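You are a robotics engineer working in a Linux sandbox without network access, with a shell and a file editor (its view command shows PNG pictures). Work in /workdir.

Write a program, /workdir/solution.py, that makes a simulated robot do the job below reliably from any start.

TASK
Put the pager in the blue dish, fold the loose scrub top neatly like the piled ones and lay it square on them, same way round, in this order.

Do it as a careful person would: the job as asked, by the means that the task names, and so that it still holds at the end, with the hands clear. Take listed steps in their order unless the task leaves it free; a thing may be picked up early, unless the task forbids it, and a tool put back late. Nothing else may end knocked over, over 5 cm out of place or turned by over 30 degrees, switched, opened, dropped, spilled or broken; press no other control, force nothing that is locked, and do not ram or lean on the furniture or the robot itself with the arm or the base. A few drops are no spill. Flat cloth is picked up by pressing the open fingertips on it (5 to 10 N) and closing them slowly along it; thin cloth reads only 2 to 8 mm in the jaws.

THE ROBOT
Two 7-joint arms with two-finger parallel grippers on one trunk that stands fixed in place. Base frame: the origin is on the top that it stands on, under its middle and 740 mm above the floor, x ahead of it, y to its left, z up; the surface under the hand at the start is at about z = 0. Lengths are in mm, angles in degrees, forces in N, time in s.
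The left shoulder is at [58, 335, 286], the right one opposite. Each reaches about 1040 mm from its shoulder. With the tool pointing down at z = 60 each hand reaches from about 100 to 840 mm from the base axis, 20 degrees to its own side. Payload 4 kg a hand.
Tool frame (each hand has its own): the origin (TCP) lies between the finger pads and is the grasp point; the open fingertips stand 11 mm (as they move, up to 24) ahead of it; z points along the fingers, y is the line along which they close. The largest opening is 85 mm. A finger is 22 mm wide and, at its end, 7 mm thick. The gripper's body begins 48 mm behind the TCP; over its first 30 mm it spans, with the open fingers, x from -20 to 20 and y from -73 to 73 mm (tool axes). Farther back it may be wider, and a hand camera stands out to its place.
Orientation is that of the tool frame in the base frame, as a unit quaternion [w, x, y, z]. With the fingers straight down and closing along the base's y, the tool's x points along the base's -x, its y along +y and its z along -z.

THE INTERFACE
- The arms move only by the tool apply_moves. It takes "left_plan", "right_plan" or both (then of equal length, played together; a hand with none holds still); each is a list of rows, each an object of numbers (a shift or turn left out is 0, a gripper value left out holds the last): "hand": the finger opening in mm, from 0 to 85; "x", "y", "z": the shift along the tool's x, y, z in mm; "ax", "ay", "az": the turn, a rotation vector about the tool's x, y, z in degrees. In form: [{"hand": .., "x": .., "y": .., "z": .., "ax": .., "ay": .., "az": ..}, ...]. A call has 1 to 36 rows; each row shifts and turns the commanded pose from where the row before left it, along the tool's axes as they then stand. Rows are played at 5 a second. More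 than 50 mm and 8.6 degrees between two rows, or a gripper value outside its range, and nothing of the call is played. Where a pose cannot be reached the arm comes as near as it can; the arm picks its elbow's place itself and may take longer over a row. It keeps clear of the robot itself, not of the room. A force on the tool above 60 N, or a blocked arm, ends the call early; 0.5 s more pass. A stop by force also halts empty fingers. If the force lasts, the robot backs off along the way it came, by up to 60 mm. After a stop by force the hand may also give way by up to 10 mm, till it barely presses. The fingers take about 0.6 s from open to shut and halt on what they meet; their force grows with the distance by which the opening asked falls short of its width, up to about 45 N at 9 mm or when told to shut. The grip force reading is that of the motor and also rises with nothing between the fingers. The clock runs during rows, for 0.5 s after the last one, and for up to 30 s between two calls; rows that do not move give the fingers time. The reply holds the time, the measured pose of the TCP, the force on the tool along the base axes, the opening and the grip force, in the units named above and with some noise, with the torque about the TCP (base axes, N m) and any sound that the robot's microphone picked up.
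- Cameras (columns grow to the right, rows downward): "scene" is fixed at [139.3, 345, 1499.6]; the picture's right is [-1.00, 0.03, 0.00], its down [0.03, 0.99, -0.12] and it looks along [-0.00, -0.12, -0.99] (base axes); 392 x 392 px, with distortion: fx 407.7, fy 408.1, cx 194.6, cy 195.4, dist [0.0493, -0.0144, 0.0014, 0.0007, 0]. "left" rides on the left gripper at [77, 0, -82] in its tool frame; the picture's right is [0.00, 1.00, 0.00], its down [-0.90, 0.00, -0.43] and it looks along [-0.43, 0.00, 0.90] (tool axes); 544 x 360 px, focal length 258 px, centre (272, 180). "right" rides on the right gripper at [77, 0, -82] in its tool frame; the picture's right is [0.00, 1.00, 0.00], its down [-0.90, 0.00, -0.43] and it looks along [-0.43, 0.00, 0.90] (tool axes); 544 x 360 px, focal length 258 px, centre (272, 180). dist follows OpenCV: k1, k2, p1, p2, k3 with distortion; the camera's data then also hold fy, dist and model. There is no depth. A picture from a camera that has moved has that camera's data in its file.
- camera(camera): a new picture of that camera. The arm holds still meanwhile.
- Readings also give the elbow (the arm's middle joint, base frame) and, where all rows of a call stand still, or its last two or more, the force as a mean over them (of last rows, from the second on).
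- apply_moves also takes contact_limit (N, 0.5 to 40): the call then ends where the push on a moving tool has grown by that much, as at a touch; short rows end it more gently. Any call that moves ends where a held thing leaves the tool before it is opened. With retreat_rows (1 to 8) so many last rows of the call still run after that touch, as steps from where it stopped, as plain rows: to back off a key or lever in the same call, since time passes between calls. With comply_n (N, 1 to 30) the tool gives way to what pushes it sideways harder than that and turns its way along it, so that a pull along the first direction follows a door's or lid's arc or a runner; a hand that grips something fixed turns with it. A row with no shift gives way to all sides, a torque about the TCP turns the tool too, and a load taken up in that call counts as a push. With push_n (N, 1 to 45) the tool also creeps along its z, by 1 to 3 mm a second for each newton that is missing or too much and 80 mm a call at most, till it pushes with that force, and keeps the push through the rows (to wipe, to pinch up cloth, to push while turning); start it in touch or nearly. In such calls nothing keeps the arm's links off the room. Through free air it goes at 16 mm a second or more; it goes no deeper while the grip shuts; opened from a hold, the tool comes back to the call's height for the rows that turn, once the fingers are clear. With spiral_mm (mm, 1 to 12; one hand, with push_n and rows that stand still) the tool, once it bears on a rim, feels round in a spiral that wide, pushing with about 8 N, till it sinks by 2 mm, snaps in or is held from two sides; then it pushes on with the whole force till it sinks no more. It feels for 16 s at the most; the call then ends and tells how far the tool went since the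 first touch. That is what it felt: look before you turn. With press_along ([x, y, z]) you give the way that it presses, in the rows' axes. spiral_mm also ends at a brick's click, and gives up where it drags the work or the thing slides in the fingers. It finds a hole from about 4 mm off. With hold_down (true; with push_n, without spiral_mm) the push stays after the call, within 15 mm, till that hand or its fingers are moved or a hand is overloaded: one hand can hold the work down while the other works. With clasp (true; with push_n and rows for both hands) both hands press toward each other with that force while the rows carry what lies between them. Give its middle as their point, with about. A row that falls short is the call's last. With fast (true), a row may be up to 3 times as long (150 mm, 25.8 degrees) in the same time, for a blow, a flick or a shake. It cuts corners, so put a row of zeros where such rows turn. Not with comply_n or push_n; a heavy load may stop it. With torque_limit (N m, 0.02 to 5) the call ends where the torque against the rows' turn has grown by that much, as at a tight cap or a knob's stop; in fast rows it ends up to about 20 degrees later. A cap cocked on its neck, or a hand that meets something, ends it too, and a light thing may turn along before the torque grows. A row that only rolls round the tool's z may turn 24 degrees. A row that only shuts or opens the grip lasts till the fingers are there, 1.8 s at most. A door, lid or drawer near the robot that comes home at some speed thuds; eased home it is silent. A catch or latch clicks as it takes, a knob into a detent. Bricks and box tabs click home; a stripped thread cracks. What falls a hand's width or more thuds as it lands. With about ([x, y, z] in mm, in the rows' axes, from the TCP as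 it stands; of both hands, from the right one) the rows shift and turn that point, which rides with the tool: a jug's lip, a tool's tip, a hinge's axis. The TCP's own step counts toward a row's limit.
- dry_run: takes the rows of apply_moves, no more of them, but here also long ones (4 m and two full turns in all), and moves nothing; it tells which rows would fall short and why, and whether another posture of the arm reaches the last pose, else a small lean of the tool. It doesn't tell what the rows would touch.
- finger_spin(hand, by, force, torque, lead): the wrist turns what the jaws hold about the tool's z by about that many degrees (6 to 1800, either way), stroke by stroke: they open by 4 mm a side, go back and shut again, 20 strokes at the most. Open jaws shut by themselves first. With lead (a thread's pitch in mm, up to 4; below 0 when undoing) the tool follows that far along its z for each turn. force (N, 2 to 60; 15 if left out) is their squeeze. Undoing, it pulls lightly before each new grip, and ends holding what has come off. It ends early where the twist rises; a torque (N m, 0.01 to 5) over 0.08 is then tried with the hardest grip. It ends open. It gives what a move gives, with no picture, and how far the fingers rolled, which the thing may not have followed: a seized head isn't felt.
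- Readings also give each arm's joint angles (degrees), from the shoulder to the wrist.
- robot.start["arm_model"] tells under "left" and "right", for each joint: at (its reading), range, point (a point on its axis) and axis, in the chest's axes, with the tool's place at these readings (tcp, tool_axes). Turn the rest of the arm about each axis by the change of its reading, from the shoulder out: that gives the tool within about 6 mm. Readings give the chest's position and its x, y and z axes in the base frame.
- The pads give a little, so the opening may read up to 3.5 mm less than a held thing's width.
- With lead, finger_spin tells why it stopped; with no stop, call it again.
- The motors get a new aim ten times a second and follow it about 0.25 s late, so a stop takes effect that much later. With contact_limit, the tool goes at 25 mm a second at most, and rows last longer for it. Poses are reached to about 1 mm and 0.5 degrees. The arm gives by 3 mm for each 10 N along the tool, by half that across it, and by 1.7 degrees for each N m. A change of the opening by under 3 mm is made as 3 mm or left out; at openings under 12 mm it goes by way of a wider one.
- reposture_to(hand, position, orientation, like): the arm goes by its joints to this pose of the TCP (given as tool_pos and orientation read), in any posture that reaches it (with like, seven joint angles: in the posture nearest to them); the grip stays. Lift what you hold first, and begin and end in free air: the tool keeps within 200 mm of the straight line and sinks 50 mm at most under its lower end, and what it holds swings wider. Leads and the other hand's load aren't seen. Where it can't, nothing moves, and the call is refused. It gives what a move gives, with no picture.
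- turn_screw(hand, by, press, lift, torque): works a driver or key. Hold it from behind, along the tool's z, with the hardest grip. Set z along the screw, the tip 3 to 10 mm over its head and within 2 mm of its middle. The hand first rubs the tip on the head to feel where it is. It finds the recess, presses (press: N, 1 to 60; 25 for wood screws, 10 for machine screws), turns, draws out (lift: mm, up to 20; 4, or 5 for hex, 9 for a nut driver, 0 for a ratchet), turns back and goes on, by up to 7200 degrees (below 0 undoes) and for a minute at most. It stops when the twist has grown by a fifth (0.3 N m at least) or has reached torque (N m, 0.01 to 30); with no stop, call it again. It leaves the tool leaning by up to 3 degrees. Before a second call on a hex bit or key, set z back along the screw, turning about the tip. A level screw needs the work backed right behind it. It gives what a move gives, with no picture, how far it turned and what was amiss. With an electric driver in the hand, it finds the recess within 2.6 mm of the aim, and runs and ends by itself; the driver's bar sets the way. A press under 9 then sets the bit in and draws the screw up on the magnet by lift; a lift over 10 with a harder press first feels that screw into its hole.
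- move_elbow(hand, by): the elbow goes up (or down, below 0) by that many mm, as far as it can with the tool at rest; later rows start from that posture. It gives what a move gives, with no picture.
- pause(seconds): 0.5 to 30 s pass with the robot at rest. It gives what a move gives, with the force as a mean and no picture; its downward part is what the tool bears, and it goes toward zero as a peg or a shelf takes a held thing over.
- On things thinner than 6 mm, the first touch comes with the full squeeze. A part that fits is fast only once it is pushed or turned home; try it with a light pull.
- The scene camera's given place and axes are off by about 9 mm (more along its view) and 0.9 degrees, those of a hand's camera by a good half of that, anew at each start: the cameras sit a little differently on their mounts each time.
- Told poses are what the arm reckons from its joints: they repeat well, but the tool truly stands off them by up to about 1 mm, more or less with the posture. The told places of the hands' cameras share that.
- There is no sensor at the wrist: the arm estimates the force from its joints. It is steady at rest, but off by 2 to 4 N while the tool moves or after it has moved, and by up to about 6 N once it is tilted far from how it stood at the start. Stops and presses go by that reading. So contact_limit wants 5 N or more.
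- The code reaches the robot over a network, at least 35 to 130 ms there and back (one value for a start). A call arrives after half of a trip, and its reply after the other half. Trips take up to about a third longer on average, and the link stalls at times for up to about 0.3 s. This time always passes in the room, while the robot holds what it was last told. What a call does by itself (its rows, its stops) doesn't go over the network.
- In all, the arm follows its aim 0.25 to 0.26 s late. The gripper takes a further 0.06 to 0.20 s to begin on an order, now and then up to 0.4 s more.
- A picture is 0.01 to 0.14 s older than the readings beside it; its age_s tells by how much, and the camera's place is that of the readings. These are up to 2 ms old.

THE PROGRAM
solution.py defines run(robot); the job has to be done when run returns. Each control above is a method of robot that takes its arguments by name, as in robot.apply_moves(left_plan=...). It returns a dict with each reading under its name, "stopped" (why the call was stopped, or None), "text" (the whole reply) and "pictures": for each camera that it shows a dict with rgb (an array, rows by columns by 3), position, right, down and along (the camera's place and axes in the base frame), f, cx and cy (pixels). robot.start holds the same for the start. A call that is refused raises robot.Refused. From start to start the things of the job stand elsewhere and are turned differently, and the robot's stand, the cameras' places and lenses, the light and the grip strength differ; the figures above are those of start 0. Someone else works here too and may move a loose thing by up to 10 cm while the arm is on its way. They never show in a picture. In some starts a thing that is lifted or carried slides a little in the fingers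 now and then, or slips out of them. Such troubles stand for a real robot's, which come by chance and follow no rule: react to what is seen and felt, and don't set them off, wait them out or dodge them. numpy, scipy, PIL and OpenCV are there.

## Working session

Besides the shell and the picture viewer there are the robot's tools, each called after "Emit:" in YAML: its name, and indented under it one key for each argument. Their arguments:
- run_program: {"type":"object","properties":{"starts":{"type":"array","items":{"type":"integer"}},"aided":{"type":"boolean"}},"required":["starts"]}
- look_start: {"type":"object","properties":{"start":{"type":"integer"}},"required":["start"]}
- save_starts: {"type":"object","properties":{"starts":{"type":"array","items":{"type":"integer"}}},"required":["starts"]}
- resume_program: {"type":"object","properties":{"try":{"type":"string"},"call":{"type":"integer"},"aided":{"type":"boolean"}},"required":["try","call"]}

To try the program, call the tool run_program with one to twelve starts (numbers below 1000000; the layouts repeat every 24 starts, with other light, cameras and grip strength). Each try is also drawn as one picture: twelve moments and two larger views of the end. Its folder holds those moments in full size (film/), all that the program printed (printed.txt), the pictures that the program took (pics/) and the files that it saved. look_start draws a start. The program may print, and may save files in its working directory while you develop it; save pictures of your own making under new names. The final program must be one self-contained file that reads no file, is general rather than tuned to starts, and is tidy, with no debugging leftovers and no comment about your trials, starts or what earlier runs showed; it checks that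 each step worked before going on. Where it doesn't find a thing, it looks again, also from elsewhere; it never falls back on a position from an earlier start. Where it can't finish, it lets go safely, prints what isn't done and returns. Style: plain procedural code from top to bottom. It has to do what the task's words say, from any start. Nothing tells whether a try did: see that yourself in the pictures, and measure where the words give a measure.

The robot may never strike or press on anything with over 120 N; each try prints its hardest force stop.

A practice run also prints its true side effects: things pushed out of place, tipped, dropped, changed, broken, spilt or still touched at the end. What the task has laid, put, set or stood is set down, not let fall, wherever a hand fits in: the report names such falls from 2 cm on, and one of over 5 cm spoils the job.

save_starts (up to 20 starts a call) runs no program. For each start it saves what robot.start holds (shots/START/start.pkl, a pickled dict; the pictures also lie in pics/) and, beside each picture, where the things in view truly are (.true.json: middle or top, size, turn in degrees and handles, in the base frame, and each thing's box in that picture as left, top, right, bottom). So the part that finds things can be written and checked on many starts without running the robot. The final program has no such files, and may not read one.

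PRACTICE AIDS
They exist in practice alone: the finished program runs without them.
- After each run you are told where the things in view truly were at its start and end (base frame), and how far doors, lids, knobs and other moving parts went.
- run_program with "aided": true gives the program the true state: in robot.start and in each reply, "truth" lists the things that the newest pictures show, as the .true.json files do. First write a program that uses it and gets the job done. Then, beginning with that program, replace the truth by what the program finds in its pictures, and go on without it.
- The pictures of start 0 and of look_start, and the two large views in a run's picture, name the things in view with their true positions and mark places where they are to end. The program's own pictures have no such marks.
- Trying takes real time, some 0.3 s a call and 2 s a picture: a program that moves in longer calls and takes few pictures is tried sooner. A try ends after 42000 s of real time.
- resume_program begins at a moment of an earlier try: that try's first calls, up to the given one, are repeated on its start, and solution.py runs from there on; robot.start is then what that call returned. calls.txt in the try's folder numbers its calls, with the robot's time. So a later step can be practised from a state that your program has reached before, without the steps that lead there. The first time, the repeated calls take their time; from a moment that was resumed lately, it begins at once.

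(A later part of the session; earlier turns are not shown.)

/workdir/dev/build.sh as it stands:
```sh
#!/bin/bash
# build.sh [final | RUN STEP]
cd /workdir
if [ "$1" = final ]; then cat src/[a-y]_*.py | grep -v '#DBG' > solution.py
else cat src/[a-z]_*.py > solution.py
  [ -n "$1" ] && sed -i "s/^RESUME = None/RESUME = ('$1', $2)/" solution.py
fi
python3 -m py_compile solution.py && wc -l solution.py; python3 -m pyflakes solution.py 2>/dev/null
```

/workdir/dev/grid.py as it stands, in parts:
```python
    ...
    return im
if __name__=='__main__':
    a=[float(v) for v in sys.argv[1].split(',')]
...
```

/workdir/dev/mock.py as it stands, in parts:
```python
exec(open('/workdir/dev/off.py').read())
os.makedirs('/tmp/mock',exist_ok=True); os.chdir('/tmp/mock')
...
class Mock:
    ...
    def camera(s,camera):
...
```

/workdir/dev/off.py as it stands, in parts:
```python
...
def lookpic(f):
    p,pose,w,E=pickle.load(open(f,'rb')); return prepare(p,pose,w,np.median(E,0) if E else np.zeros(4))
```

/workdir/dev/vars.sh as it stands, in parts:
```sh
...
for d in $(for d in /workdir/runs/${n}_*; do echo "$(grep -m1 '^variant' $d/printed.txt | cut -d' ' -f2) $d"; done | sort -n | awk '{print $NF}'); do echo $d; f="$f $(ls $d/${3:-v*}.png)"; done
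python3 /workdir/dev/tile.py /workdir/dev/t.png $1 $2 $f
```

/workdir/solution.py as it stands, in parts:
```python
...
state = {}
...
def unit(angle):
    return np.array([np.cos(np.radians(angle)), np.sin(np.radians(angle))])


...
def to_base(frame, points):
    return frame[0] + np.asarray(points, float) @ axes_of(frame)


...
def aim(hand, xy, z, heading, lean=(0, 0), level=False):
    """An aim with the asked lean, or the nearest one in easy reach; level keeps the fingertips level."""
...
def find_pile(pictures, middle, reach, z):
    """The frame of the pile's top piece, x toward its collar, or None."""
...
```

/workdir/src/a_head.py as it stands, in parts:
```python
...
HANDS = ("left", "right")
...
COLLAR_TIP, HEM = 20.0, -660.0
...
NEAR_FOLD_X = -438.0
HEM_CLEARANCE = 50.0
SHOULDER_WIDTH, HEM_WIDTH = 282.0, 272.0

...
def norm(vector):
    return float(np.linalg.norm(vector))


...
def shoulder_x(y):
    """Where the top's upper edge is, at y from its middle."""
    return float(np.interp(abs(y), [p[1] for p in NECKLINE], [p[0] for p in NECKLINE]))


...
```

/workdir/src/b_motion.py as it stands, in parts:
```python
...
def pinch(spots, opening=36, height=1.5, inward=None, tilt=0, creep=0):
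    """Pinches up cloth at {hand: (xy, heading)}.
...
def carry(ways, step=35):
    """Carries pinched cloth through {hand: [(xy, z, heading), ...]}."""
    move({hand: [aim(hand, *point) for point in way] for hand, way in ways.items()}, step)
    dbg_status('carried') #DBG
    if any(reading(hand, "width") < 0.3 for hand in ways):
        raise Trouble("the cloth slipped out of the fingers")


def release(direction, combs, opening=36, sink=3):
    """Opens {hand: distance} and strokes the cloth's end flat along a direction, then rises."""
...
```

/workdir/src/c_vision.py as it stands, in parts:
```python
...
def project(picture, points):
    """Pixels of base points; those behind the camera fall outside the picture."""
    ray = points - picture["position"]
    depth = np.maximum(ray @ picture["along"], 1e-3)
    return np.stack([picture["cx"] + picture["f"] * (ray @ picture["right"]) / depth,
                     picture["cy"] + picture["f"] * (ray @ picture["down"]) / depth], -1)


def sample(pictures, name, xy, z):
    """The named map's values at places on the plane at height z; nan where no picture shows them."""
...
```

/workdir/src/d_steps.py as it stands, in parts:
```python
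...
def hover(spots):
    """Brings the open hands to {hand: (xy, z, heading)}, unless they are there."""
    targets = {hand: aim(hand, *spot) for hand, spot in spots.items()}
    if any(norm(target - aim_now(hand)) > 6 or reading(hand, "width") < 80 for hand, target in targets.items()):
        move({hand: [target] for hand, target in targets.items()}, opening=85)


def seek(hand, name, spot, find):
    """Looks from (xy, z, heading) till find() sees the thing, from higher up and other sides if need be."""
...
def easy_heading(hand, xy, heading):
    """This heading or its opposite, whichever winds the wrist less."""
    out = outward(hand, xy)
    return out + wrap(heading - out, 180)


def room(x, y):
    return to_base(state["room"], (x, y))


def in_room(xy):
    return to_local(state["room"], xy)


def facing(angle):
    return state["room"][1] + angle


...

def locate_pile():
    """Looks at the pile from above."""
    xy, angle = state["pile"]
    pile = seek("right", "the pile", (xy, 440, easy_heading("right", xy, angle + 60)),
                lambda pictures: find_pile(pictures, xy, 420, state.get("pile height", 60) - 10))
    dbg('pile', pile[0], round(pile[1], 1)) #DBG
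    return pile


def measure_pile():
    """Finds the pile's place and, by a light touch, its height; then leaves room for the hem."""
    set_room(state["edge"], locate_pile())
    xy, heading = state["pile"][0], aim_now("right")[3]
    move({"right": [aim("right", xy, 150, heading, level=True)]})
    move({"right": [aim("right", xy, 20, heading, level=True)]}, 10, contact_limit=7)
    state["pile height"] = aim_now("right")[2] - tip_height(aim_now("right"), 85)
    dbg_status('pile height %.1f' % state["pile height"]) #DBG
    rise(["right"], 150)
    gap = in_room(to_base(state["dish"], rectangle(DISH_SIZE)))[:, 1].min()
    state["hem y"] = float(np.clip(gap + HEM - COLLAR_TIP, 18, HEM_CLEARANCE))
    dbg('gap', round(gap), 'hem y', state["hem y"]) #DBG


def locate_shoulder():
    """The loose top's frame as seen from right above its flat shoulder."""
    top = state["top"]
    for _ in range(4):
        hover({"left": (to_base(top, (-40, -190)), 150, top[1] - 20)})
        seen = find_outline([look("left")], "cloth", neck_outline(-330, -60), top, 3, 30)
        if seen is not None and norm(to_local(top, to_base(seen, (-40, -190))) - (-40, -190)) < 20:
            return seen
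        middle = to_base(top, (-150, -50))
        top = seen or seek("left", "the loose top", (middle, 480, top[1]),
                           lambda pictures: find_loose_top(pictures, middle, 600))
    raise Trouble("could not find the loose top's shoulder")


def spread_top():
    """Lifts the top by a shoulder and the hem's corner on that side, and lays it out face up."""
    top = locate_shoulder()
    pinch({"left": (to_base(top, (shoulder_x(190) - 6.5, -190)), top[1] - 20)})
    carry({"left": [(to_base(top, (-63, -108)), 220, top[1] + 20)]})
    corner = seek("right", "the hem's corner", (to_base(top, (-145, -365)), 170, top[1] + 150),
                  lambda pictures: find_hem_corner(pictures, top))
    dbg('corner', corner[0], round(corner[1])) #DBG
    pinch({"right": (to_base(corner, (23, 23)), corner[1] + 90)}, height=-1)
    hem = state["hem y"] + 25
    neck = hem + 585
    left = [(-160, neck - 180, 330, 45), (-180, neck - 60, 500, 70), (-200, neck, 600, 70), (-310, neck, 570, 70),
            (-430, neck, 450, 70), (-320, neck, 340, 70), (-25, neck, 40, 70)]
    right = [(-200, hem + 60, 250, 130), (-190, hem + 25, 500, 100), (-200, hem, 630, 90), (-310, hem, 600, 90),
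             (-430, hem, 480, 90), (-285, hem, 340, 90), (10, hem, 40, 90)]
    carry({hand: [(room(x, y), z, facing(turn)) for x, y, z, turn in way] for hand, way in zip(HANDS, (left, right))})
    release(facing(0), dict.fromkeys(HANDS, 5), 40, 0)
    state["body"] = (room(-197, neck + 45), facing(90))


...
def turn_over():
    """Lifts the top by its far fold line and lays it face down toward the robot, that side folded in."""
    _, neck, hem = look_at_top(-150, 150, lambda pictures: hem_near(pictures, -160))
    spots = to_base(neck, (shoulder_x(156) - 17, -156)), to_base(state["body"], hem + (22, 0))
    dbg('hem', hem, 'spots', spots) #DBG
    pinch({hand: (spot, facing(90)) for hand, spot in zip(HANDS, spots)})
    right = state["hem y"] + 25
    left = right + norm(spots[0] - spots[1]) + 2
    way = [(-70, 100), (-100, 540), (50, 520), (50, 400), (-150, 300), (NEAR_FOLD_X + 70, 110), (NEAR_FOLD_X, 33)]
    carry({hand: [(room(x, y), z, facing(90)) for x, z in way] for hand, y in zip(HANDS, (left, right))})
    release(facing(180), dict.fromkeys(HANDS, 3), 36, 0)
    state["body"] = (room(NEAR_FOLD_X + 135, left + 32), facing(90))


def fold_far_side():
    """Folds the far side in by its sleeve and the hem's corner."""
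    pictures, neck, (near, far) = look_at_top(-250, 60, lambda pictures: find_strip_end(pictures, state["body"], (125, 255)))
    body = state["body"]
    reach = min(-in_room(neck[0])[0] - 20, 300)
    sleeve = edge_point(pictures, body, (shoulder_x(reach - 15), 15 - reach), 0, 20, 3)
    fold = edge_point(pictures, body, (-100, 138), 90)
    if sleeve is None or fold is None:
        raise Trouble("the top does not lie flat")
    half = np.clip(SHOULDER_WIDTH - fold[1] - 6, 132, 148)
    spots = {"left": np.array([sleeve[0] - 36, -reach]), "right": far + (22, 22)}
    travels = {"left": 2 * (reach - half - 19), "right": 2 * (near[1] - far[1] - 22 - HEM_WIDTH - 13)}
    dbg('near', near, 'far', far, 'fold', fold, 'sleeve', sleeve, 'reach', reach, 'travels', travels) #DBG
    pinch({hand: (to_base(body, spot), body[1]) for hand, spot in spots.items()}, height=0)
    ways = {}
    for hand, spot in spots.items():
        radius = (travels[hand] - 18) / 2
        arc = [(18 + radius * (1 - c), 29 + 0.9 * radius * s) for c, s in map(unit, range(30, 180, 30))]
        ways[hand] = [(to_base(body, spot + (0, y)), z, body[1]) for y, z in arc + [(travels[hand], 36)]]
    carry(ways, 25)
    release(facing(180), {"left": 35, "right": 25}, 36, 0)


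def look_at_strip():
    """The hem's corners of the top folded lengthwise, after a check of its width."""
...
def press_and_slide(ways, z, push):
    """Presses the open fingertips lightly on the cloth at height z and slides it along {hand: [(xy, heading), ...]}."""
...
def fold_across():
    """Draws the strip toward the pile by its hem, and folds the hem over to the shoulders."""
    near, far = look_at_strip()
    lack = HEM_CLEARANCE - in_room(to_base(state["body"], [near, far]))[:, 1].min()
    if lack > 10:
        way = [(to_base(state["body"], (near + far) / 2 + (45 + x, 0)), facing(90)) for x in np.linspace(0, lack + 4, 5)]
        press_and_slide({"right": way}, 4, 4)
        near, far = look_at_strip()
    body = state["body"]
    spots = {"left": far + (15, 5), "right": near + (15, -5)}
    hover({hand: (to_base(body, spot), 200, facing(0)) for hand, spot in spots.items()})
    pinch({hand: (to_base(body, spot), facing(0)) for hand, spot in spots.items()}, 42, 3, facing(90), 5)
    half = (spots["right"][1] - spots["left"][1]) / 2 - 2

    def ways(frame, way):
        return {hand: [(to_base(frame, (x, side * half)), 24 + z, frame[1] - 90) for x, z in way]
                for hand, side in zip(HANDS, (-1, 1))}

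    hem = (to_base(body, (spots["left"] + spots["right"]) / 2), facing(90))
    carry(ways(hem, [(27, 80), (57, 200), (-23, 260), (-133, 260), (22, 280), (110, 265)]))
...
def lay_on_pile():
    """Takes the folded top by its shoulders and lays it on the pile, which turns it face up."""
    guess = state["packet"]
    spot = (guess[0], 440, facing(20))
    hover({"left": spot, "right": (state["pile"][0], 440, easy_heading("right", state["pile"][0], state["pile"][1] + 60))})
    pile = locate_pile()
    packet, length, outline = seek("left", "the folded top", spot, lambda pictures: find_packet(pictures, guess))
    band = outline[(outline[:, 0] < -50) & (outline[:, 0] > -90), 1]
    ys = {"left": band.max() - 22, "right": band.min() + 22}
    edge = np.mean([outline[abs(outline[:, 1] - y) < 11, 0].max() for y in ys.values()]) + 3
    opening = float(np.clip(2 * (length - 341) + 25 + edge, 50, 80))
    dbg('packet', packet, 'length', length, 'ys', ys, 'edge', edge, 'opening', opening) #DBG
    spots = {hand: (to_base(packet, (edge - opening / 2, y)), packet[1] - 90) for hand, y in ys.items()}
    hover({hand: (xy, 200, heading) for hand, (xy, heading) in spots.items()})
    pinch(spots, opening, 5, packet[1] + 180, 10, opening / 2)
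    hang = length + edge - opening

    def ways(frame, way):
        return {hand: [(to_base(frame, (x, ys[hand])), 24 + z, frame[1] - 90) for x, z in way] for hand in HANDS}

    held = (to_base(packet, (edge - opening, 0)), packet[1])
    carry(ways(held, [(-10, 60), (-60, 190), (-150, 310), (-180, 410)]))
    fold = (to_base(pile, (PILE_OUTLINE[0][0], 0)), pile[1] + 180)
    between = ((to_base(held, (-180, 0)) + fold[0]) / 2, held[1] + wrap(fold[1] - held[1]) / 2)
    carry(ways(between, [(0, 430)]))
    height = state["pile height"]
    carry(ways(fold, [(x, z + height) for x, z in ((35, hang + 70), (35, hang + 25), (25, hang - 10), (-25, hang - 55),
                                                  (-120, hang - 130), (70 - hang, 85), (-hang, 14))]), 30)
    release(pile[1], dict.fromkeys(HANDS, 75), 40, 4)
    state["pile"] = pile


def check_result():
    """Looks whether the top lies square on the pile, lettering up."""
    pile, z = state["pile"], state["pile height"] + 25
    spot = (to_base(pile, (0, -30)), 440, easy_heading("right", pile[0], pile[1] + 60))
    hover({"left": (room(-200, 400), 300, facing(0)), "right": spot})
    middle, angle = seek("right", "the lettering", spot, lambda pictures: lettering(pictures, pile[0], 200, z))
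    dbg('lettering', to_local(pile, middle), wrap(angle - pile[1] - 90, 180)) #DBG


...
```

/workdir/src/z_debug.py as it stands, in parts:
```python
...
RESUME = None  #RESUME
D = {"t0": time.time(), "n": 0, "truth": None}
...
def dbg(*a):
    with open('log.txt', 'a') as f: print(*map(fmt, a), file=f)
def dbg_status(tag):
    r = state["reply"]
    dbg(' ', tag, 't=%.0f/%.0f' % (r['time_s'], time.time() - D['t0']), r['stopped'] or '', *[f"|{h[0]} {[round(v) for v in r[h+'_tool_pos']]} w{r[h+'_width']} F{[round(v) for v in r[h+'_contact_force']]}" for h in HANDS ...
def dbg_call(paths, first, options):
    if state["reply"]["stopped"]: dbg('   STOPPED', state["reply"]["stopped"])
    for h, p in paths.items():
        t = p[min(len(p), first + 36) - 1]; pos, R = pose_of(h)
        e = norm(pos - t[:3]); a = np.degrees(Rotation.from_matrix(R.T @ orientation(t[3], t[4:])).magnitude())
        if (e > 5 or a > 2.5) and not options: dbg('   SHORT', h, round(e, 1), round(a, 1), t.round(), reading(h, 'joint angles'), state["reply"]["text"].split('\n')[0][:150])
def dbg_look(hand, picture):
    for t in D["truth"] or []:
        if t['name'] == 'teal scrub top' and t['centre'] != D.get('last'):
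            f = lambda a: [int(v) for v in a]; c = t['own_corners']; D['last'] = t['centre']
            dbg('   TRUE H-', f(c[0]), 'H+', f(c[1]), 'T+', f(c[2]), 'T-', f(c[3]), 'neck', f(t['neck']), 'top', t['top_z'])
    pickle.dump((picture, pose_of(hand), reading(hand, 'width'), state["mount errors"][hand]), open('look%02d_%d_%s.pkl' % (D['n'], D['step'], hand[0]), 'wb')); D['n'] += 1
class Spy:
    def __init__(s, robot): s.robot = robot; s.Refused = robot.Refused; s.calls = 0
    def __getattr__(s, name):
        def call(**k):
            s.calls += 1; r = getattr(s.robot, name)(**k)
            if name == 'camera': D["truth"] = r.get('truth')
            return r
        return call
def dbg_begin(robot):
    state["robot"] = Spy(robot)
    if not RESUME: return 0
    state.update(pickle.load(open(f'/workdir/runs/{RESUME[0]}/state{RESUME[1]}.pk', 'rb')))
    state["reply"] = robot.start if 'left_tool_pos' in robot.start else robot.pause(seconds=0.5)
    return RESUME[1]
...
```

```bash
cd /workdir; python3 - <<'E'
s=open('/workdir/src/d_steps.py').read()
s=s.replace('''    targets = {hand: aim(hand, *spot) for hand, spot in spots.items()}
''','''    targets = {hand: aim(hand, xy, z, heading, 6 * unit(heading) * (z > 350)) for hand, (xy, z, heading) in spots.items()}
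''')
s=s.replace('''def locate_pile():
    """Looks at the pile from above."""
    xy, angle = state["pile"]
    pile = seek("right", "the pile", (xy, 440, easy_heading("right", xy, angle + 60)),
                lambda pictures: find_pile(pictures, xy, 420, state.get("pile height", 60) - 10))
''','''def over_pile():
    return state["pile"][0], 440, state["pile"][1] - 90


def locate_pile():
    pile = seek("right", "the pile", over_pile(),
                lambda pictures: find_pile(pictures, state["pile"][0], 420, state.get("pile height", 60) - 10))
''')
s=s.replace('''    spot = (guess[0], 440, facing(20))
    hover({"left": spot, "right": (state["pile"][0], 440, easy_heading("right", state["pile"][0], state["pile"][1] + 60))})
''','''    spot = (guess[0], 440, guess[1] - 90)
    hover({"left": spot, "right": over_pile()})
''')
s=s.replace('''    spot = (to_base(pile, (0, -30)), 440, easy_heading("right", pile[0], pile[1] + 60))
    hover({"left": (room(-200, 400), 300, facing(0)), "right": spot})
    middle, angle = seek("right", "the lettering", spot,''','''    hover({"left": (room(-200, 400), 300, facing(0)), "right": over_pile()})
    middle, angle = seek("right", "the lettering", over_pile(),''')
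open('/workdir/src/d_steps.py','w').write(s)
E
python3 dev/mock.py 2>&1 | grep -E "not seen|!|Stopped|The pager|Error|line"; dev/build.sh
```

```text
  outline dish moved [-2.6  2.3] 0.3 share 0.97
  outline cloth moved [-0.6  0.3] 0.1 share 1
  outline cloth moved [-4.5 -6. ] -2.4 share 0.83
  outline cloth moved [0.7 0. ] 0.1 share 1
  outline cloth moved [ 0.6 -0. ] 0 share 1
  outline cloth moved [0.7 0.1] 0 share 1
  outline cloth moved [0.7 0.1] 0 share 1
  outline cloth moved [-3.   7.2] -0.1 share 1
      ! left [ 259. -209.   93.] strain 4 lean 33 rel 41
The pager is in the dish and the folded top lies on the pile.
1031 solution.py
```

Emit:
run_program:
  starts: [25,70]
  aided: true

```text
start 25: the program ran to its end; ended at 217 s after 99 calls; force stops 0; side effects: none; picture: runs/022_start25/film.png
truly, at the start (base frame, mm): pager middle [182.0, -93.0, 10.0], turned 125.0 degrees; dish top [234.0, 628.0, 4.0], turned 78.0 degrees; teal scrub top middle [327.0, 242.0, 7.0], its own corners (two of the hem, then the upper outer ends) [[578.0, 374.0, 2.0], [370.0, -76.0, 2.0], [387.0, -66.0, 5.0], [279.0, 303.0, 9.0]], the middle of its top edge [513.0, 298.0, 6.0], 49% lying open; blue dish middle [234.0, 628.0, 13.0], turned 78.0 degrees; folded teal scrub top middle [379.0, -333.0, 49.0], turned 93.0 degrees; folded teal scrub top middle [370.0, -333.0, 29.0], turned 94.0 degrees; folded teal scrub top middle [364.0, -336.0, 9.0], turned 91.0 degrees
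truly, at the end (base frame, mm): pager middle [237.0, 632.0, 14.0], turned -102.0 degrees; dish top [234.0, 628.0, 4.0], turned 78.0 degrees; teal scrub top middle [406.0, -359.0, 76.0], its own corners (two of the hem, then the upper outer ends) [[264.0, -418.0, 60.0], [579.0, -416.0, 57.0], [374.0, -192.0, 60.0], [310.0, -423.0, 86.0]], the middle of its top edge [202.0, -358.0, 61.0], 28% lying open; folded teal scrub top middle [379.0, -333.0, 49.0], turned 93.0 degrees; folded teal scrub top middle [370.0, -333.0, 29.0], turned 94.0 degrees; folded teal scrub top middle [364.0, -336.0, 9.0], turned 91.0 degrees; long red sample tube middle [497.0, -545.0, 59.0], turned 90.0 degrees
The pager is in the dish and the folded top lies on the pile.

start 70: the program ran to its end; ended at 233 s after 96 calls; force stops 0; side effects: none; picture: runs/022_start70/film.png
truly, at the start (base frame, mm): pager middle [78.0, -157.0, 10.0], turned -135.0 degrees; dish top [421.0, 606.0, 4.0], turned 59.0 degrees; teal scrub top middle [327.0, 241.0, 7.0], its own corners (two of the hem, then the upper outer ends) [[579.0, 374.0, 2.0], [370.0, -76.0, 2.0], [387.0, -66.0, 5.0], [279.0, 303.0, 9.0]], the middle of its top edge [513.0, 298.0, 6.0], 49% lying open; blue dish middle [421.0, 606.0, 13.0], turned 59.0 degrees; folded teal scrub top middle [400.0, -301.0, 49.0], turned 90.0 degrees; folded teal scrub top middle [391.0, -297.0, 29.0], turned 91.0 degrees; folded teal scrub top middle [384.0, -300.0, 9.0], turned 88.0 degrees
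truly, at the end (base frame, mm): pager middle [423.0, 605.0, 14.0], turned 58.0 degrees; dish top [422.0, 606.0, 4.0], turned 59.0 degrees; teal scrub top middle [407.0, -250.0, 63.0], its own corners (two of the hem, then the upper outer ends) [[389.0, -95.0, 2.0], [462.0, -55.0, 2.0], [377.0, -199.0, 67.0], [309.0, -454.0, 31.0]], the middle of its top edge [221.0, -325.0, 81.0], 34% lying open; folded teal scrub top middle [400.0, -303.0, 49.0], turned 90.0 degrees; folded teal scrub top middle [391.0, -297.0, 29.0], turned 91.0 degrees; folded teal scrub top middle [384.0, -300.0, 9.0], turned 88.0 degrees
The pager is in the dish and the folded top lies on the pile.
```

```bash
cd /workdir; cut -c1-200 runs/022_start25/log.txt
```

```text
== 0 finding the things calls 0 t=0/0
   TRUE H- (578 374 2) H+ (370 -76 2) T+ (387 -66 5) T- (279 303 9) neck (513 298 6) top 48
  mount left [-1.1 -4.2 -5.5 -0.6]
  mount right [-1.5 -4.5  3.4  0.2]
  mount left [-1.4 -2.5 -4.3 -0.6]
  mount right [-2.6 -3.   2.7 -1.1]
survey {edge: ((602 0) 0), pile: ((380 -332) 183.2), top: ((519 299) -1.5), dish: ((230 640) 167.9), pager: ((189 -98) 126)}
== 1 putting the pager in the dish calls 6 t=10/8
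  mount left [-0.5 -5.  -5.3  0. ]
  pager [184.4 -93.6] 124 0.85
  outline dish moved [-7.5  5.7] 0.3 share 0.72
   STOPPED stopped in row 4 (left hand): the force on the tool changed by as much as was asked; the commanded pose now lies on the row's line, as far along as the tool got
  set down t=33/28 stopped in row 4 (left hand): the force on the tool changed by as much as was asked; the commanded pose now lies on the row's line, as far along as the tool got |l [237, 633, 26] w4
  mount left [-2.3 -4.3 -5.1 -0.2]
  pager [236.5 631.2] 258 0.85
  in dish [25.8 40.7]
== 2 measuring the pile calls 23 t=38/32
  mount right [-0.4 -4.6  2.6  0.1]
pile [ 377.1 -331.4] 183.4
   STOPPED stopped in row 9 (right hand): the force on the tool changed by as much as was asked; the commanded pose now lies on the row's line, as far along as the tool got
  pile height 58.8 t=48/39 stopped in row 9 (right hand): the force on the tool changed by as much as was asked; the commanded pose now lies on the row's line, as far along as the tool got |l [236, 63
gap 731 hem y 50
== 3 spreading the top calls 28 t=49/40
  mount left [-1.2 -3.7 -5.  -1.2]
  outline cloth moved [ 1.5 -3.4] 0.7 share 0.98
  pinch t=59/88  |l [478, 107, 26] w2.7 F[1, 3, 7] |r [378, -332, 220] w85.2 F[0, -1, -1]
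   SHORT left 5.2 0.2 [456. 188. 220.  19.  -0.   0.] (8.6 21.4 -15.2 98.8 6.2 60.5 -44.8) time_s: 61.6
  carried t=62/121  |l [455, 187, 215] w2.7 F[2, 0, -1] |r [378, -332, 220] w85.2 F[-1, -1, -1]
   TRUE H- (584 356 2) H+ (389 -64 2) T+ (502 166 26) T- (282 300 34) neck (491 269 48) top 206
  mount right [-0.6 -3.1  2.8 -0.9]
  outline cloth moved [-0.7 -3. ] 5.1 share 1
corner [388.8 -63.5] 69
  pinch t=69/215  |l [455, 187, 216] w2.7 F[2, 0, -1] |r [377, -32, 26] w4.1 F[0, -1, 8]
  carried t=81/358  |l [578, 488, 39] w2.7 F[1, 0, 1] |r [612, -98, 40] w3.6 F[-1, 1, 0]
== 4 turning it over calls 42 t=85/389
   TRUE H- (253 -141 2) H+ (627 -117 -37) T+ (468 400 1) T- (355 390 1) neck (403 524 2) top 36
  outline cloth moved [-5.9  4.2] -2.2 share 1
neck [400.8 526.1] -2.2
  mount right [-0.9 -4.5  2.5  0. ]
hem [-649.5 -160. ] spots ([555.2 481.3] [ 560.8 -101.4])
  pinch t=98/506  |l [557, 483, 28] w7.1 F[2, 0, 9] |r [564, -100, 27] w2.7 F[2, 0, 6]
  carried t=109/618  |l [164, 488, 34] w4.1 F[0, 0, 1] |r [165, -98, 34] w2.7 F[0, 1, 0]
== 5 folding its far side calls 52 t=113/651
   TRUE H- (536 -145 10) H+ (244 -118 19) T+ (333 435 7) T- (626 403 -44) neck (296 521 2) top 28
  outline cloth moved [3.3 3.4] 3.6 share 0.98
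neck [295.6 522. ] 3.6
near [-647.5  133.5] far [-665.5 -243.5] fold [-100.   147.5] sleeve [ -63.  -271.4] reach 286.4 travels {left: 270.8, right: 140}
  pinch t=122/707  |l [582, 425, 26] w3.2 F[1, 1, 7] |r [518, -120, 26] w3.6 F[-2, 0, 8]
  carried t=126/811  |l [310, 422, 34] w3.2 F[2, 0, 3] |r [378, -123, 34] w3.6 F[0, 0, 6]
== 6 folding it across calls 61 t=130/855
   TRUE H- (363 -140 20) H+ (257 -122 19) T+ (322 435 5) T- (351 434 14) neck (286 523 2) top 28
  outline cloth moved [ 3.5 10.6] 4.9 share 1
neck [285.1 525.5] 4.9
strip ([-656.5  111.5] [-664.5 -155.5]) ([-150.   134.5] [-150.  -132.5]) ([ -40.  -122.5] [ -70.  -125.5] [-100.  -127.5] [-130.  -130.5])
  slid t=137/881  |l [326, 463, 279] w85.2 F[2, -1, 0] |r [308, -70, 22] w60.0 F[0, -2, 3]
   TRUE H- (357 -136 18) H+ (261 -116 19) T+ (322 435 5) T- (351 434 14) neck (286 523 2) top 28
  outline cloth moved [-0.2 -0.2] 4.9 share 1
neck [285.3 525.3] 4.9
strip ([-652.5  111.5] [-660.5 -156.5]) ([-150.   135.5] [-150.  -132.5]) ([ -40.  -122.5] [ -70.  -125.5] [-100.  -127.5] [-130.  -130.5])
  pinch t=155/1025  |l [438, -123, 27] w3.6 F[0, 2, 7] |r [183, -113, 29] w8.3 F[0, 3, 8]
   SHORT left 5.5 0.3 [435.  -6. 289.   0.   0.   0.] (21.7 31.9 -35.2 73.3 17.9 80.2 -55.6) time_s: 160.6
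  carried t=161/1112  |l [434, -6, 284] w3.6 F[1, 0, 1] |r [180, -8, 286] w3.6 F[0, 0, -1]
   TRUE H- (357 -18 282) H+ (202 46 243) T+ (331 172 5) T- (359 169 14) neck (298 263 2) top 285
  outline cloth moved [-1.3  9.5] 2.6 share 0.83
mid-arc [298.3 264.5] ([-110.   151.5] [-110.  -125.5])
  carried t=163/1161  |l [413, 164, 42] w3.6 F[1, -1, 0] |r [158, 164, 42] w3.6 F[0, 0, 2]
== 7 turning the packet calls 81 t=169/1281
  slid t=177/1371  |l [436, 128, 27] w60.9 F[-2, 1, 3] |r [271, -12, 25] w60.9 F[0, -2, 5]
== 8 laying it on the pile calls 85 t=178/1385
   TRUE H- (497 124 8) H+ (356 222 11) T+ (451 91 5) T- (468 69 10) neck (495 178 2) top 40
pile [ 377.6 -331.5] 183.4
  packet L 364 W 275 276
packet ([495.4 203.7] 45.41) length 364.2 ys {left: 118.3, right: -117.8} edge -19.13 opening 52.21
  pinch t=193/1472  |l [365, 238, 28] w4.1 F[2, 0, 6] |r [533, 74, 30] w5.6 F[1, 0, 9]
  carried t=196/1534  |l [234, 108, 432] w4.1 F[-1, 1, 1] |r [404, -57, 431] w2.0 F[0, 0, 1]
  carried t=199/1582  |l [391, -40, 455] w4.1 F[1, 0, 1] |r [487, -255, 454] w2.0 F[0, 1, -1]
  carried t=206/1690  |l [257, -219, 97] w4.1 F[3, 1, 0] |r [273, -456, 98] w2.0 F[2, 0, 3]
== 9 checking that it lies square calls 97 t=211/1773
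   TRUE H- (264 -418 60) H+ (579 -416 57) T+ (374 -192 60) T- (310 -423 86) neck (202 -358 61) top 115
lettering [  3.7 -50.3] 0.1233
```

```bash
cd /workdir; grep -v mount runs/022_start70/log.txt | cut -c1-200 
```

```text
== 0 finding the things calls 0 t=0/0
   TRUE H- (579 374 2) H+ (370 -76 2) T+ (387 -66 5) T- (279 303 9) neck (513 298 6) top 48
survey {edge: ((602 -2) -0.2), pile: ((398 -299) 180.5), top: ((522 291) -0.9), dish: ((424 604) 148.8), pager: ((86 -165) 46.5)}
== 1 putting the pager in the dish calls 3 t=6/5
  pager [  77.2 -157.8] 225 0.84
  outline dish moved [ 1.7 -3.1] -0.1 share 0.78
   STOPPED stopped in row 4 (left hand): the force on the tool changed by as much as was asked; the commanded pose now lies on the row's line, as far along as the tool got
  set down t=34/28 stopped in row 4 (left hand): the force on the tool changed by as much as was asked; the commanded pose now lies on the row's line, as far along as the tool got |l [425, 608, 26] w4
  pager [424.7 606.4] 58 0.83
  in dish [24.2 37. ]
== 2 measuring the pile calls 20 t=39/33
pile [ 398.4 -300.8] 180.7
   STOPPED stopped in row 9 (right hand): the force on the tool changed by as much as was asked; the commanded pose now lies on the row's line, as far along as the tool got
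  pile height 57.6 t=49/40 stopped in row 9 (right hand): the force on the tool changed by as much as was asked; the commanded pose now lies on the row's line, as far along as the tool got |l [424, 60
gap 670 hem y 18
== 3 spreading the top calls 25 t=51/42
  outline cloth moved [-1.7  1.3] 0.2 share 0.98
  pinch t=63/147  |l [478, 104, 26] w5.2 F[0, 4, 9] |r [399, -301, 219] w85.0 F[0, 1, 0]
  carried t=65/170  |l [455, 185, 218] w3.1 F[-1, 3, -1] |r [399, -301, 219] w85.0 F[0, 1, 0]
   TRUE H- (584 356 2) H+ (383 -69 2) T+ (504 157 36) T- (282 299 28) neck (491 264 46) top 204
  outline cloth moved [-0.6 -2.3] 3 share 1
corner [382.6 -68.1] 67
  pinch t=77/329  |l [455, 185, 217] w3.1 F[0, 3, -1] |r [371, -36, 26] w5.6 F[-1, 1, 7]
  carried t=89/454  |l [577, 479, 40] w3.1 F[0, 1, 0] |r [611, -106, 41] w5.2 F[0, 1, 2]
== 4 turning it over calls 39 t=94/474
   TRUE H- (250 -149 2) H+ (626 -124 -36) T+ (496 406 1) T- (330 398 1) neck (402 513 2) top 34
  outline cloth moved [-7.7  2.4] -0.3 share 1
neck [404.4 515.2] -0.3
hem [-646.5 -160. ] spots ([560.1 475.1] [ 562.3 -109.8])
  pinch t=107/575  |l [562, 476, 26] w6.3 F[-1, 0, 8] |r [564, -109, 26] w5.6 F[-2, 1, 8]
  carried t=117/677  |l [166, 479, 34] w5.9 F[1, 1, 1] |r [164, -107, 34] w5.2 F[2, 0, 1]
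== 5 folding its far side calls 49 t=122/701
   TRUE H- (544 -150 15) H+ (232 -132 20) T+ (280 436 11) T- (629 401 -52) neck (301 514 2) top 34
  outline cloth moved [ 3.4 -6.2] 4.4 share 1
neck [307.  515.6] 4.4
near [-648.5  151.5] far [-667.5 -244.5] fold [-100.   161.5] sleeve [ -50.8 -261.8] reach 276.8 travels {left: 251.6, right: 178}
  pinch t=136/807  |l [585, 430, 26] w4.9 F[0, 1, 7] |r [528, -130, 26] w5.6 F[-2, 0, 8]
  carried t=140/869  |l [332, 429, 33] w4.5 F[1, 2, 1] |r [348, -131, 34] w3.1 F[0, 0, 0]
== 6 folding it across calls 58 t=144/914
   TRUE H- (326 -143 15) H+ (245 -140 21) T+ (287 435 25) T- (396 426 14) neck (313 517 2) top 29
  outline cloth moved [ 4.6 -9. ] 2 share 1
neck [316.1 520.1] 2
strip ([-662.5  148.5] [-672.5 -119.5]) ([-150.   156.5] [-150.  -131.5]) ([ -40.  -130.5] [ -70.  -130.5] [-100.  -131.5] [-130.  -131.5])
  slid t=152/955  |l [338, 456, 279] w84.7 F[2, 2, -1] |r [300, -47, 23] w60.5 F[-1, -1, 5]
   TRUE H- (319 -86 11) H+ (263 -104 18) T+ (287 435 25) T- (396 426 14) neck (313 517 2) top 43
  outline cloth moved [-0.4 -0.1] 2.1 share 1
neck [316.2 519.7] 2.1
strip ([-644.5  144.5] [-640.5 -116.5]) ([-150.  157.] [-150.  -131.5]) ([ -40.  -129.5] [ -70.  -130.5] [-100.  -131.5] [-130.  -131.5])
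   SHORT left 5.7 1.5 [ 425. -108.   26.   -0.    0.    5.] (42 55.4 -18.5 74.1 21.1 56.5 -65.1) time_s: 161.1
  pinch t=170/1119  |l [426, -109, 26] w6.3 F[0, 4, 8] |r [179, -110, 28] w2.4 F[-3, 2, 9]
  carried t=177/1238  |l [424, 2, 284] w2.8 F[1, 3, -1] |r [176, 2, 287] w2.4 F[0, 1, 2]
   TRUE H- (345 -21 232) H+ (245 -24 268) T+ (268 187 25) T- (379 176 14) neck (296 270 2) top 284
  outline cloth moved [-10.5   2.5] 0.6 share 0.63
mid-arc [298.7 263.7] ([-110.   166.5] [-110.  -130.5])
  carried t=180/1324  |l [404, 162, 42] w2.8 F[1, 2, 1] |r [158, 165, 42] w2.4 F[0, 2, 0]
== 7 turning the packet calls 78 t=185/1381
  slid t=193/1454  |l [437, 149, 25] w61.2 F[-1, 1, 2] |r [271, 12, 24] w60.5 F[-1, 0, 4]
== 8 laying it on the pile calls 82 t=194/1469
   TRUE H- (489 139 11) H+ (400 233 6) T+ (420 167 10) T- (485 89 9) neck (490 214 2) top 49
pile [ 398.5 -302.1] 180.8
  packet L 371 W 282 297
packet ([482.8 238.4] 50.49) length 370.7 ys {left: 130.4, right: -129.3} edge -23.67 opening 60.77
  pinch t=208/1551  |l [331, 259, 28] w6.6 F[1, 2, 9] |r [528, 97, 30] w6.3 F[1, 3, 6]
  carried t=212/1662  |l [215, 116, 430] w5.9 F[2, 1, -1] |r [415, -48, 430] w5.9 F[-1, 2, 0]
  carried t=215/1702  |l [391, -14, 453] w5.9 F[-2, 2, -1] |r [503, -250, 454] w5.2 F[0, 2, 0]
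  carried t=221/1811  |l [289, -175, 98] w5.6 F[1, 2, 1] |r [295, -432, 97] w5.2 F[0, 2, 3]
== 9 checking that it lies square calls 94 t=227/1881
   TRUE H- (389 -95 2) H+ (462 -55 2) T+ (377 -199 67) T- (309 -454 31) neck (221 -325 81) top 108
lettering [ 38.2 -54.1] 2.994
```

```bash
cd /workdir; cat > dev/stage.py <<'E'
"""stage.py RUN [RUN2..] -> dev/t.png: plan views of the looks of steps given in env S"""
exec(open('/workdir/dev/off.py').read())
def planrgb(P,box,z,res):
    x0,x1,y0,y1=box; X,Y=np.meshgrid(np.arange(x0,x1,res),np.arange(y0,y1,res),indexing='ij'); cells=np.stack([X,Y],-1)
    out=np.zeros(X.shape+(3,),'u1'); best=np.full(X.shape,1e9)
    for p in P:
        px=project(p,np.concatenate([cells,np.full(X.shape+(1,),float(z))],-1)).astype('f4')
        im=cv2.remap(p['rgb'],px[...,0],px[...,1],cv2.INTER_CUBIC).astype('f4'); m=p['cloth']>0.5
        if m.sum()>500: im=im*135/np.median(p['rgb'][...,1][m])
        ok=np.isfinite(sample([p],'light',cells,z)); d=np.linalg.norm(cells-p['position'][:2],axis=2)+1e4*~ok
        use=(d<best)&(im.sum(2)>0); out[use]=np.clip(im,0,255)[use][:,::-1]; best=np.where(use,d,best)
    for x in range(int(np.ceil(x0/100))*100,int(x1),100):
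        for y in range(int(np.ceil(y0/100))*100,int(y1),100): cv2.drawMarker(out,(int((y-y0)/res),int((x-x0)/res)),(0,0,255),cv2.MARKER_CROSS,7,1)
        cv2.putText(out,str(x),(0,int((x-x0)/res)+4),0,.4,(0,255,255),1)
    for y in range(int(np.ceil(y0/100))*100,int(y1),100): cv2.putText(out,str(y),(int((y-y0)/res)-10,10),0,.4,(0,255,255),1)
    return out
def looks(run,step): return [lookpic(f) for f in sorted(glob.glob(f'/workdir/runs/{run}/look*_{step}_*.pkl'))]
def pad(ims,axis):
    n=max(i.shape[1-axis] for i in ims)
    return np.concatenate([np.pad(i,[(0,(n-i.shape[0])*axis),(0,(n-i.shape[1])*(1-axis)),(0,0)]) for i in ims],axis)
if __name__=='__main__':
    cols=[]; res=float(os.environ.get('RES',1.4))
    for run in sys.argv[1:]:
        col=[]
        for st in os.environ.get('S','4 5 6 e').split():
            if st=='e':
                a,b=looks(run,8),looks(run,9); row=[]
                if len(a)>1: row.append(planrgb(a[1:2],(110,620,-170,330),12,res*1.2))
                if b: row.append(planrgb(b[-1:],(110,620,-530,-90),75,res*1.2))
                if row: col.append(pad(row,1))
            else:
                P=looks(run,st[0]); P=P[2:4] if st.endswith('b') else P[:2]
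                if P: col.append(planrgb(P,(120,630 if st[0]<'6' else 500,-200,600),5,res))
        cols.append(pad(col,0))
    cv2.imwrite('/workdir/dev/t.png',pad(cols,1))
E
python3 dev/stage.py 022_start25 022_start70
```

```text
(no output)
```

View /workdir/dev/t.png

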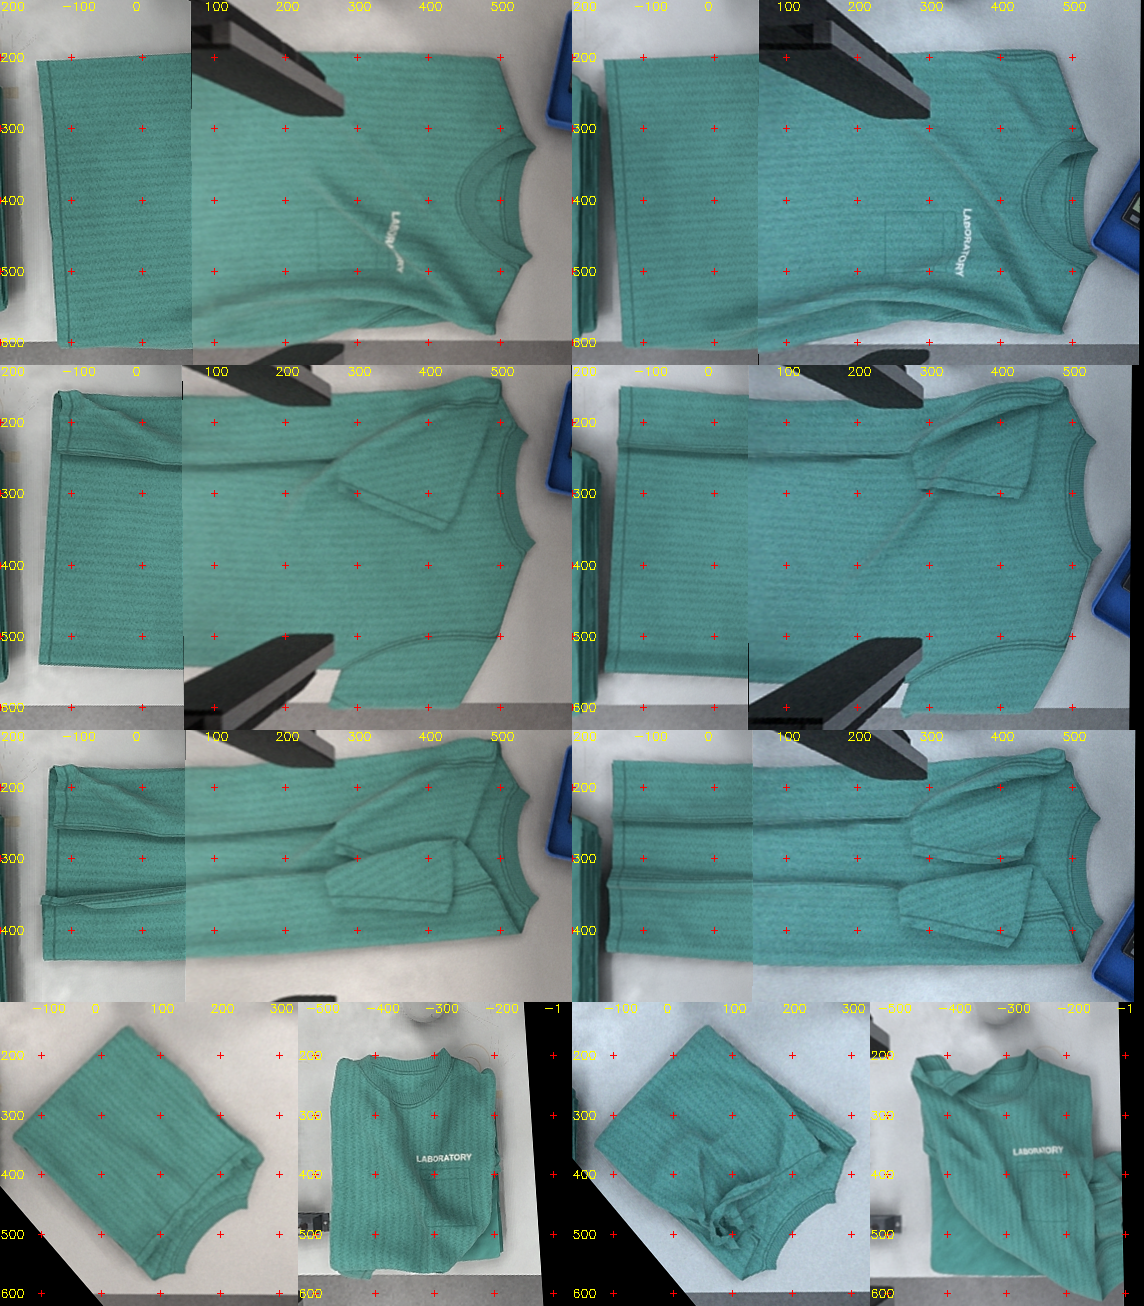

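```bash
cd /workdir; python3 - <<'E'
s=open('/workdir/src/d_steps.py').read()
def rep(a,b,n=1):
    global s
    assert s.count(a)>=1,a
    s=s.replace(a,b)
rep('(-40, -190)','(-55, -230)')
rep('''150, top[1] - 20)})''','''150, top[1] - 28)})''')
rep('''    pinch({"left": (to_base(top, (shoulder_x(190) - 6.5, -190)), top[1] - 20)})
    carry({"left": [(to_base(top, (-63, -108)), 220, top[1] + 20)]})''','''    pinch({"left": (to_base(top, (shoulder_x(232) - 6.5, -232)), top[1] - 28)})
    carry({"left": [(to_base(top, (-70, -120)), 220, top[1] + 20)]})''')
rep("neck = hem + 585","neck = hem + 566")
rep('''(-200, neck, 600, 70), (-310, neck, 570, 70),
            (-430, neck, 450, 70), (-320, neck, 340, 70), (-25, neck, 40, 70)]''','''(-200, neck, 630, 70), (-310, neck, 600, 70),
            (-430, neck, 480, 70), (-285, neck, 340, 70), (15, neck, 40, 70)]''')
rep("room(-197, neck + 45)","room(-197, neck + 60)")
rep("(shoulder_x(156) - 17, -156)","(shoulder_x(152) - 18, -152)")
rep("left = right + norm(spots[0] - spots[1]) + 2","left = right + 597")
rep("dict.fromkeys(HANDS, 3), 36, 0)","dict.fromkeys(HANDS, 20), 36, 0)")
rep("clip(gap + HEM - COLLAR_TIP, 18, HEM_CLEARANCE)","clip(gap + HEM - COLLAR_TIP, *HEM_CLEARANCE)")
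rep('''    lack = HEM_CLEARANCE - in_room(to_base(state["body"], [near, far]))[:, 1].min()
    if lack > 10:
        way = [(to_base(state["body"], (near + far) / 2 + (45 + x, 0)), facing(90)) for x in np.linspace(0, lack + 4, 5)]
        press_and_slide({"right": way}, 4, 4)
        near, far = look_at_strip()
''','')
rep('''42, 3, facing(90), 5)''','''42, 3, facing(90), 4)
    dbg_peek() #DBG''')
rep("2 * (reach - half - 19)","2 * (reach - half - 23)")
rep("HEM_WIDTH - 13)","HEM_WIDTH - 17)")
rep('''    opening = float(np.clip(2 * (length - 341) + 25 + edge, 50, 80))
''','''    opening = 82
''')
rep('''10, opening / 2)
    hang = length + edge - opening
''','''10, 32)
    dbg_peek() #DBG
    hang = length + edge - opening
''')
rep('''    held = (to_base(packet, (edge - opening, 0)), packet[1])''','''    held = (to_base(packet, (edge - opening / 2 - 32, 0)), packet[1])''')
rep('''    fold = (to_base(pile''','''    dbg_peek() #DBG
    fold = (to_base(pile''')
rep('''    release(pile[1], dict''','''    dbg_peek() #DBG
    release(pile[1], dict''')
open('/workdir/src/d_steps.py','w').write(s)
s=open('/workdir/src/a_head.py').read()
rep("HEM_CLEARANCE = 50.0","HEM_CLEARANCE = (38.0, 50.0)"); rep("282.0, 272.0","282.0, 274.0")
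open('/workdir/src/a_head.py','w').write(s)
s=open('/workdir/src/z_debug.py').read()
rep("if not RESUME: return 0","if not RESUME or robot.start.get('time_s', 9) < 1: return 0")
rep("r['stopped'] or '', *","r['stopped'] and 'STOP' or '', *")
rep('''dbg('   STOPPED', state["reply"]["stopped"])''','''dbg('   STOPPED', state["reply"]["stopped"][:90])''')
rep(''', state["reply"]["text"].split('\\n')[0][:150])''',')')
rep("(e > 5 or","(e > 6.5 or")
rep('''class Spy''','''def dbg_peek():
    for hand in HANDS:
        p = state["robot"].camera(camera=hand)["pictures"][hand]; dbg_truth()
        cv2.imwrite('peek%02d_%d_%s.png' % (D['n'], D['step'], hand[0]), p['rgb'][:, :, ::-1]); D['n'] += 1
class Spy''')
rep('''def dbg_look(hand, picture):
''','''def dbg_truth():
''')
rep('''    pickle.dump((picture''','''def dbg_look(hand, picture):
    dbg_truth()
    pickle.dump((picture''')
open('/workdir/src/z_debug.py','w').write(s)
E
python3 dev/mock.py 2>&1 | grep -E "not seen|!|Stopped|The pager|Error|, line"; dev/build.sh 022_start25 8; sed -n 84,87p runs/022_start25/calls.txt
```

```text
The pager is in the dish and the folded top lies on the pile.
1036 solution.py
84 177.1 s apply_moves
85 178.1 s apply_moves
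86 182.0 s apply_moves
87 182.1 s camera
```

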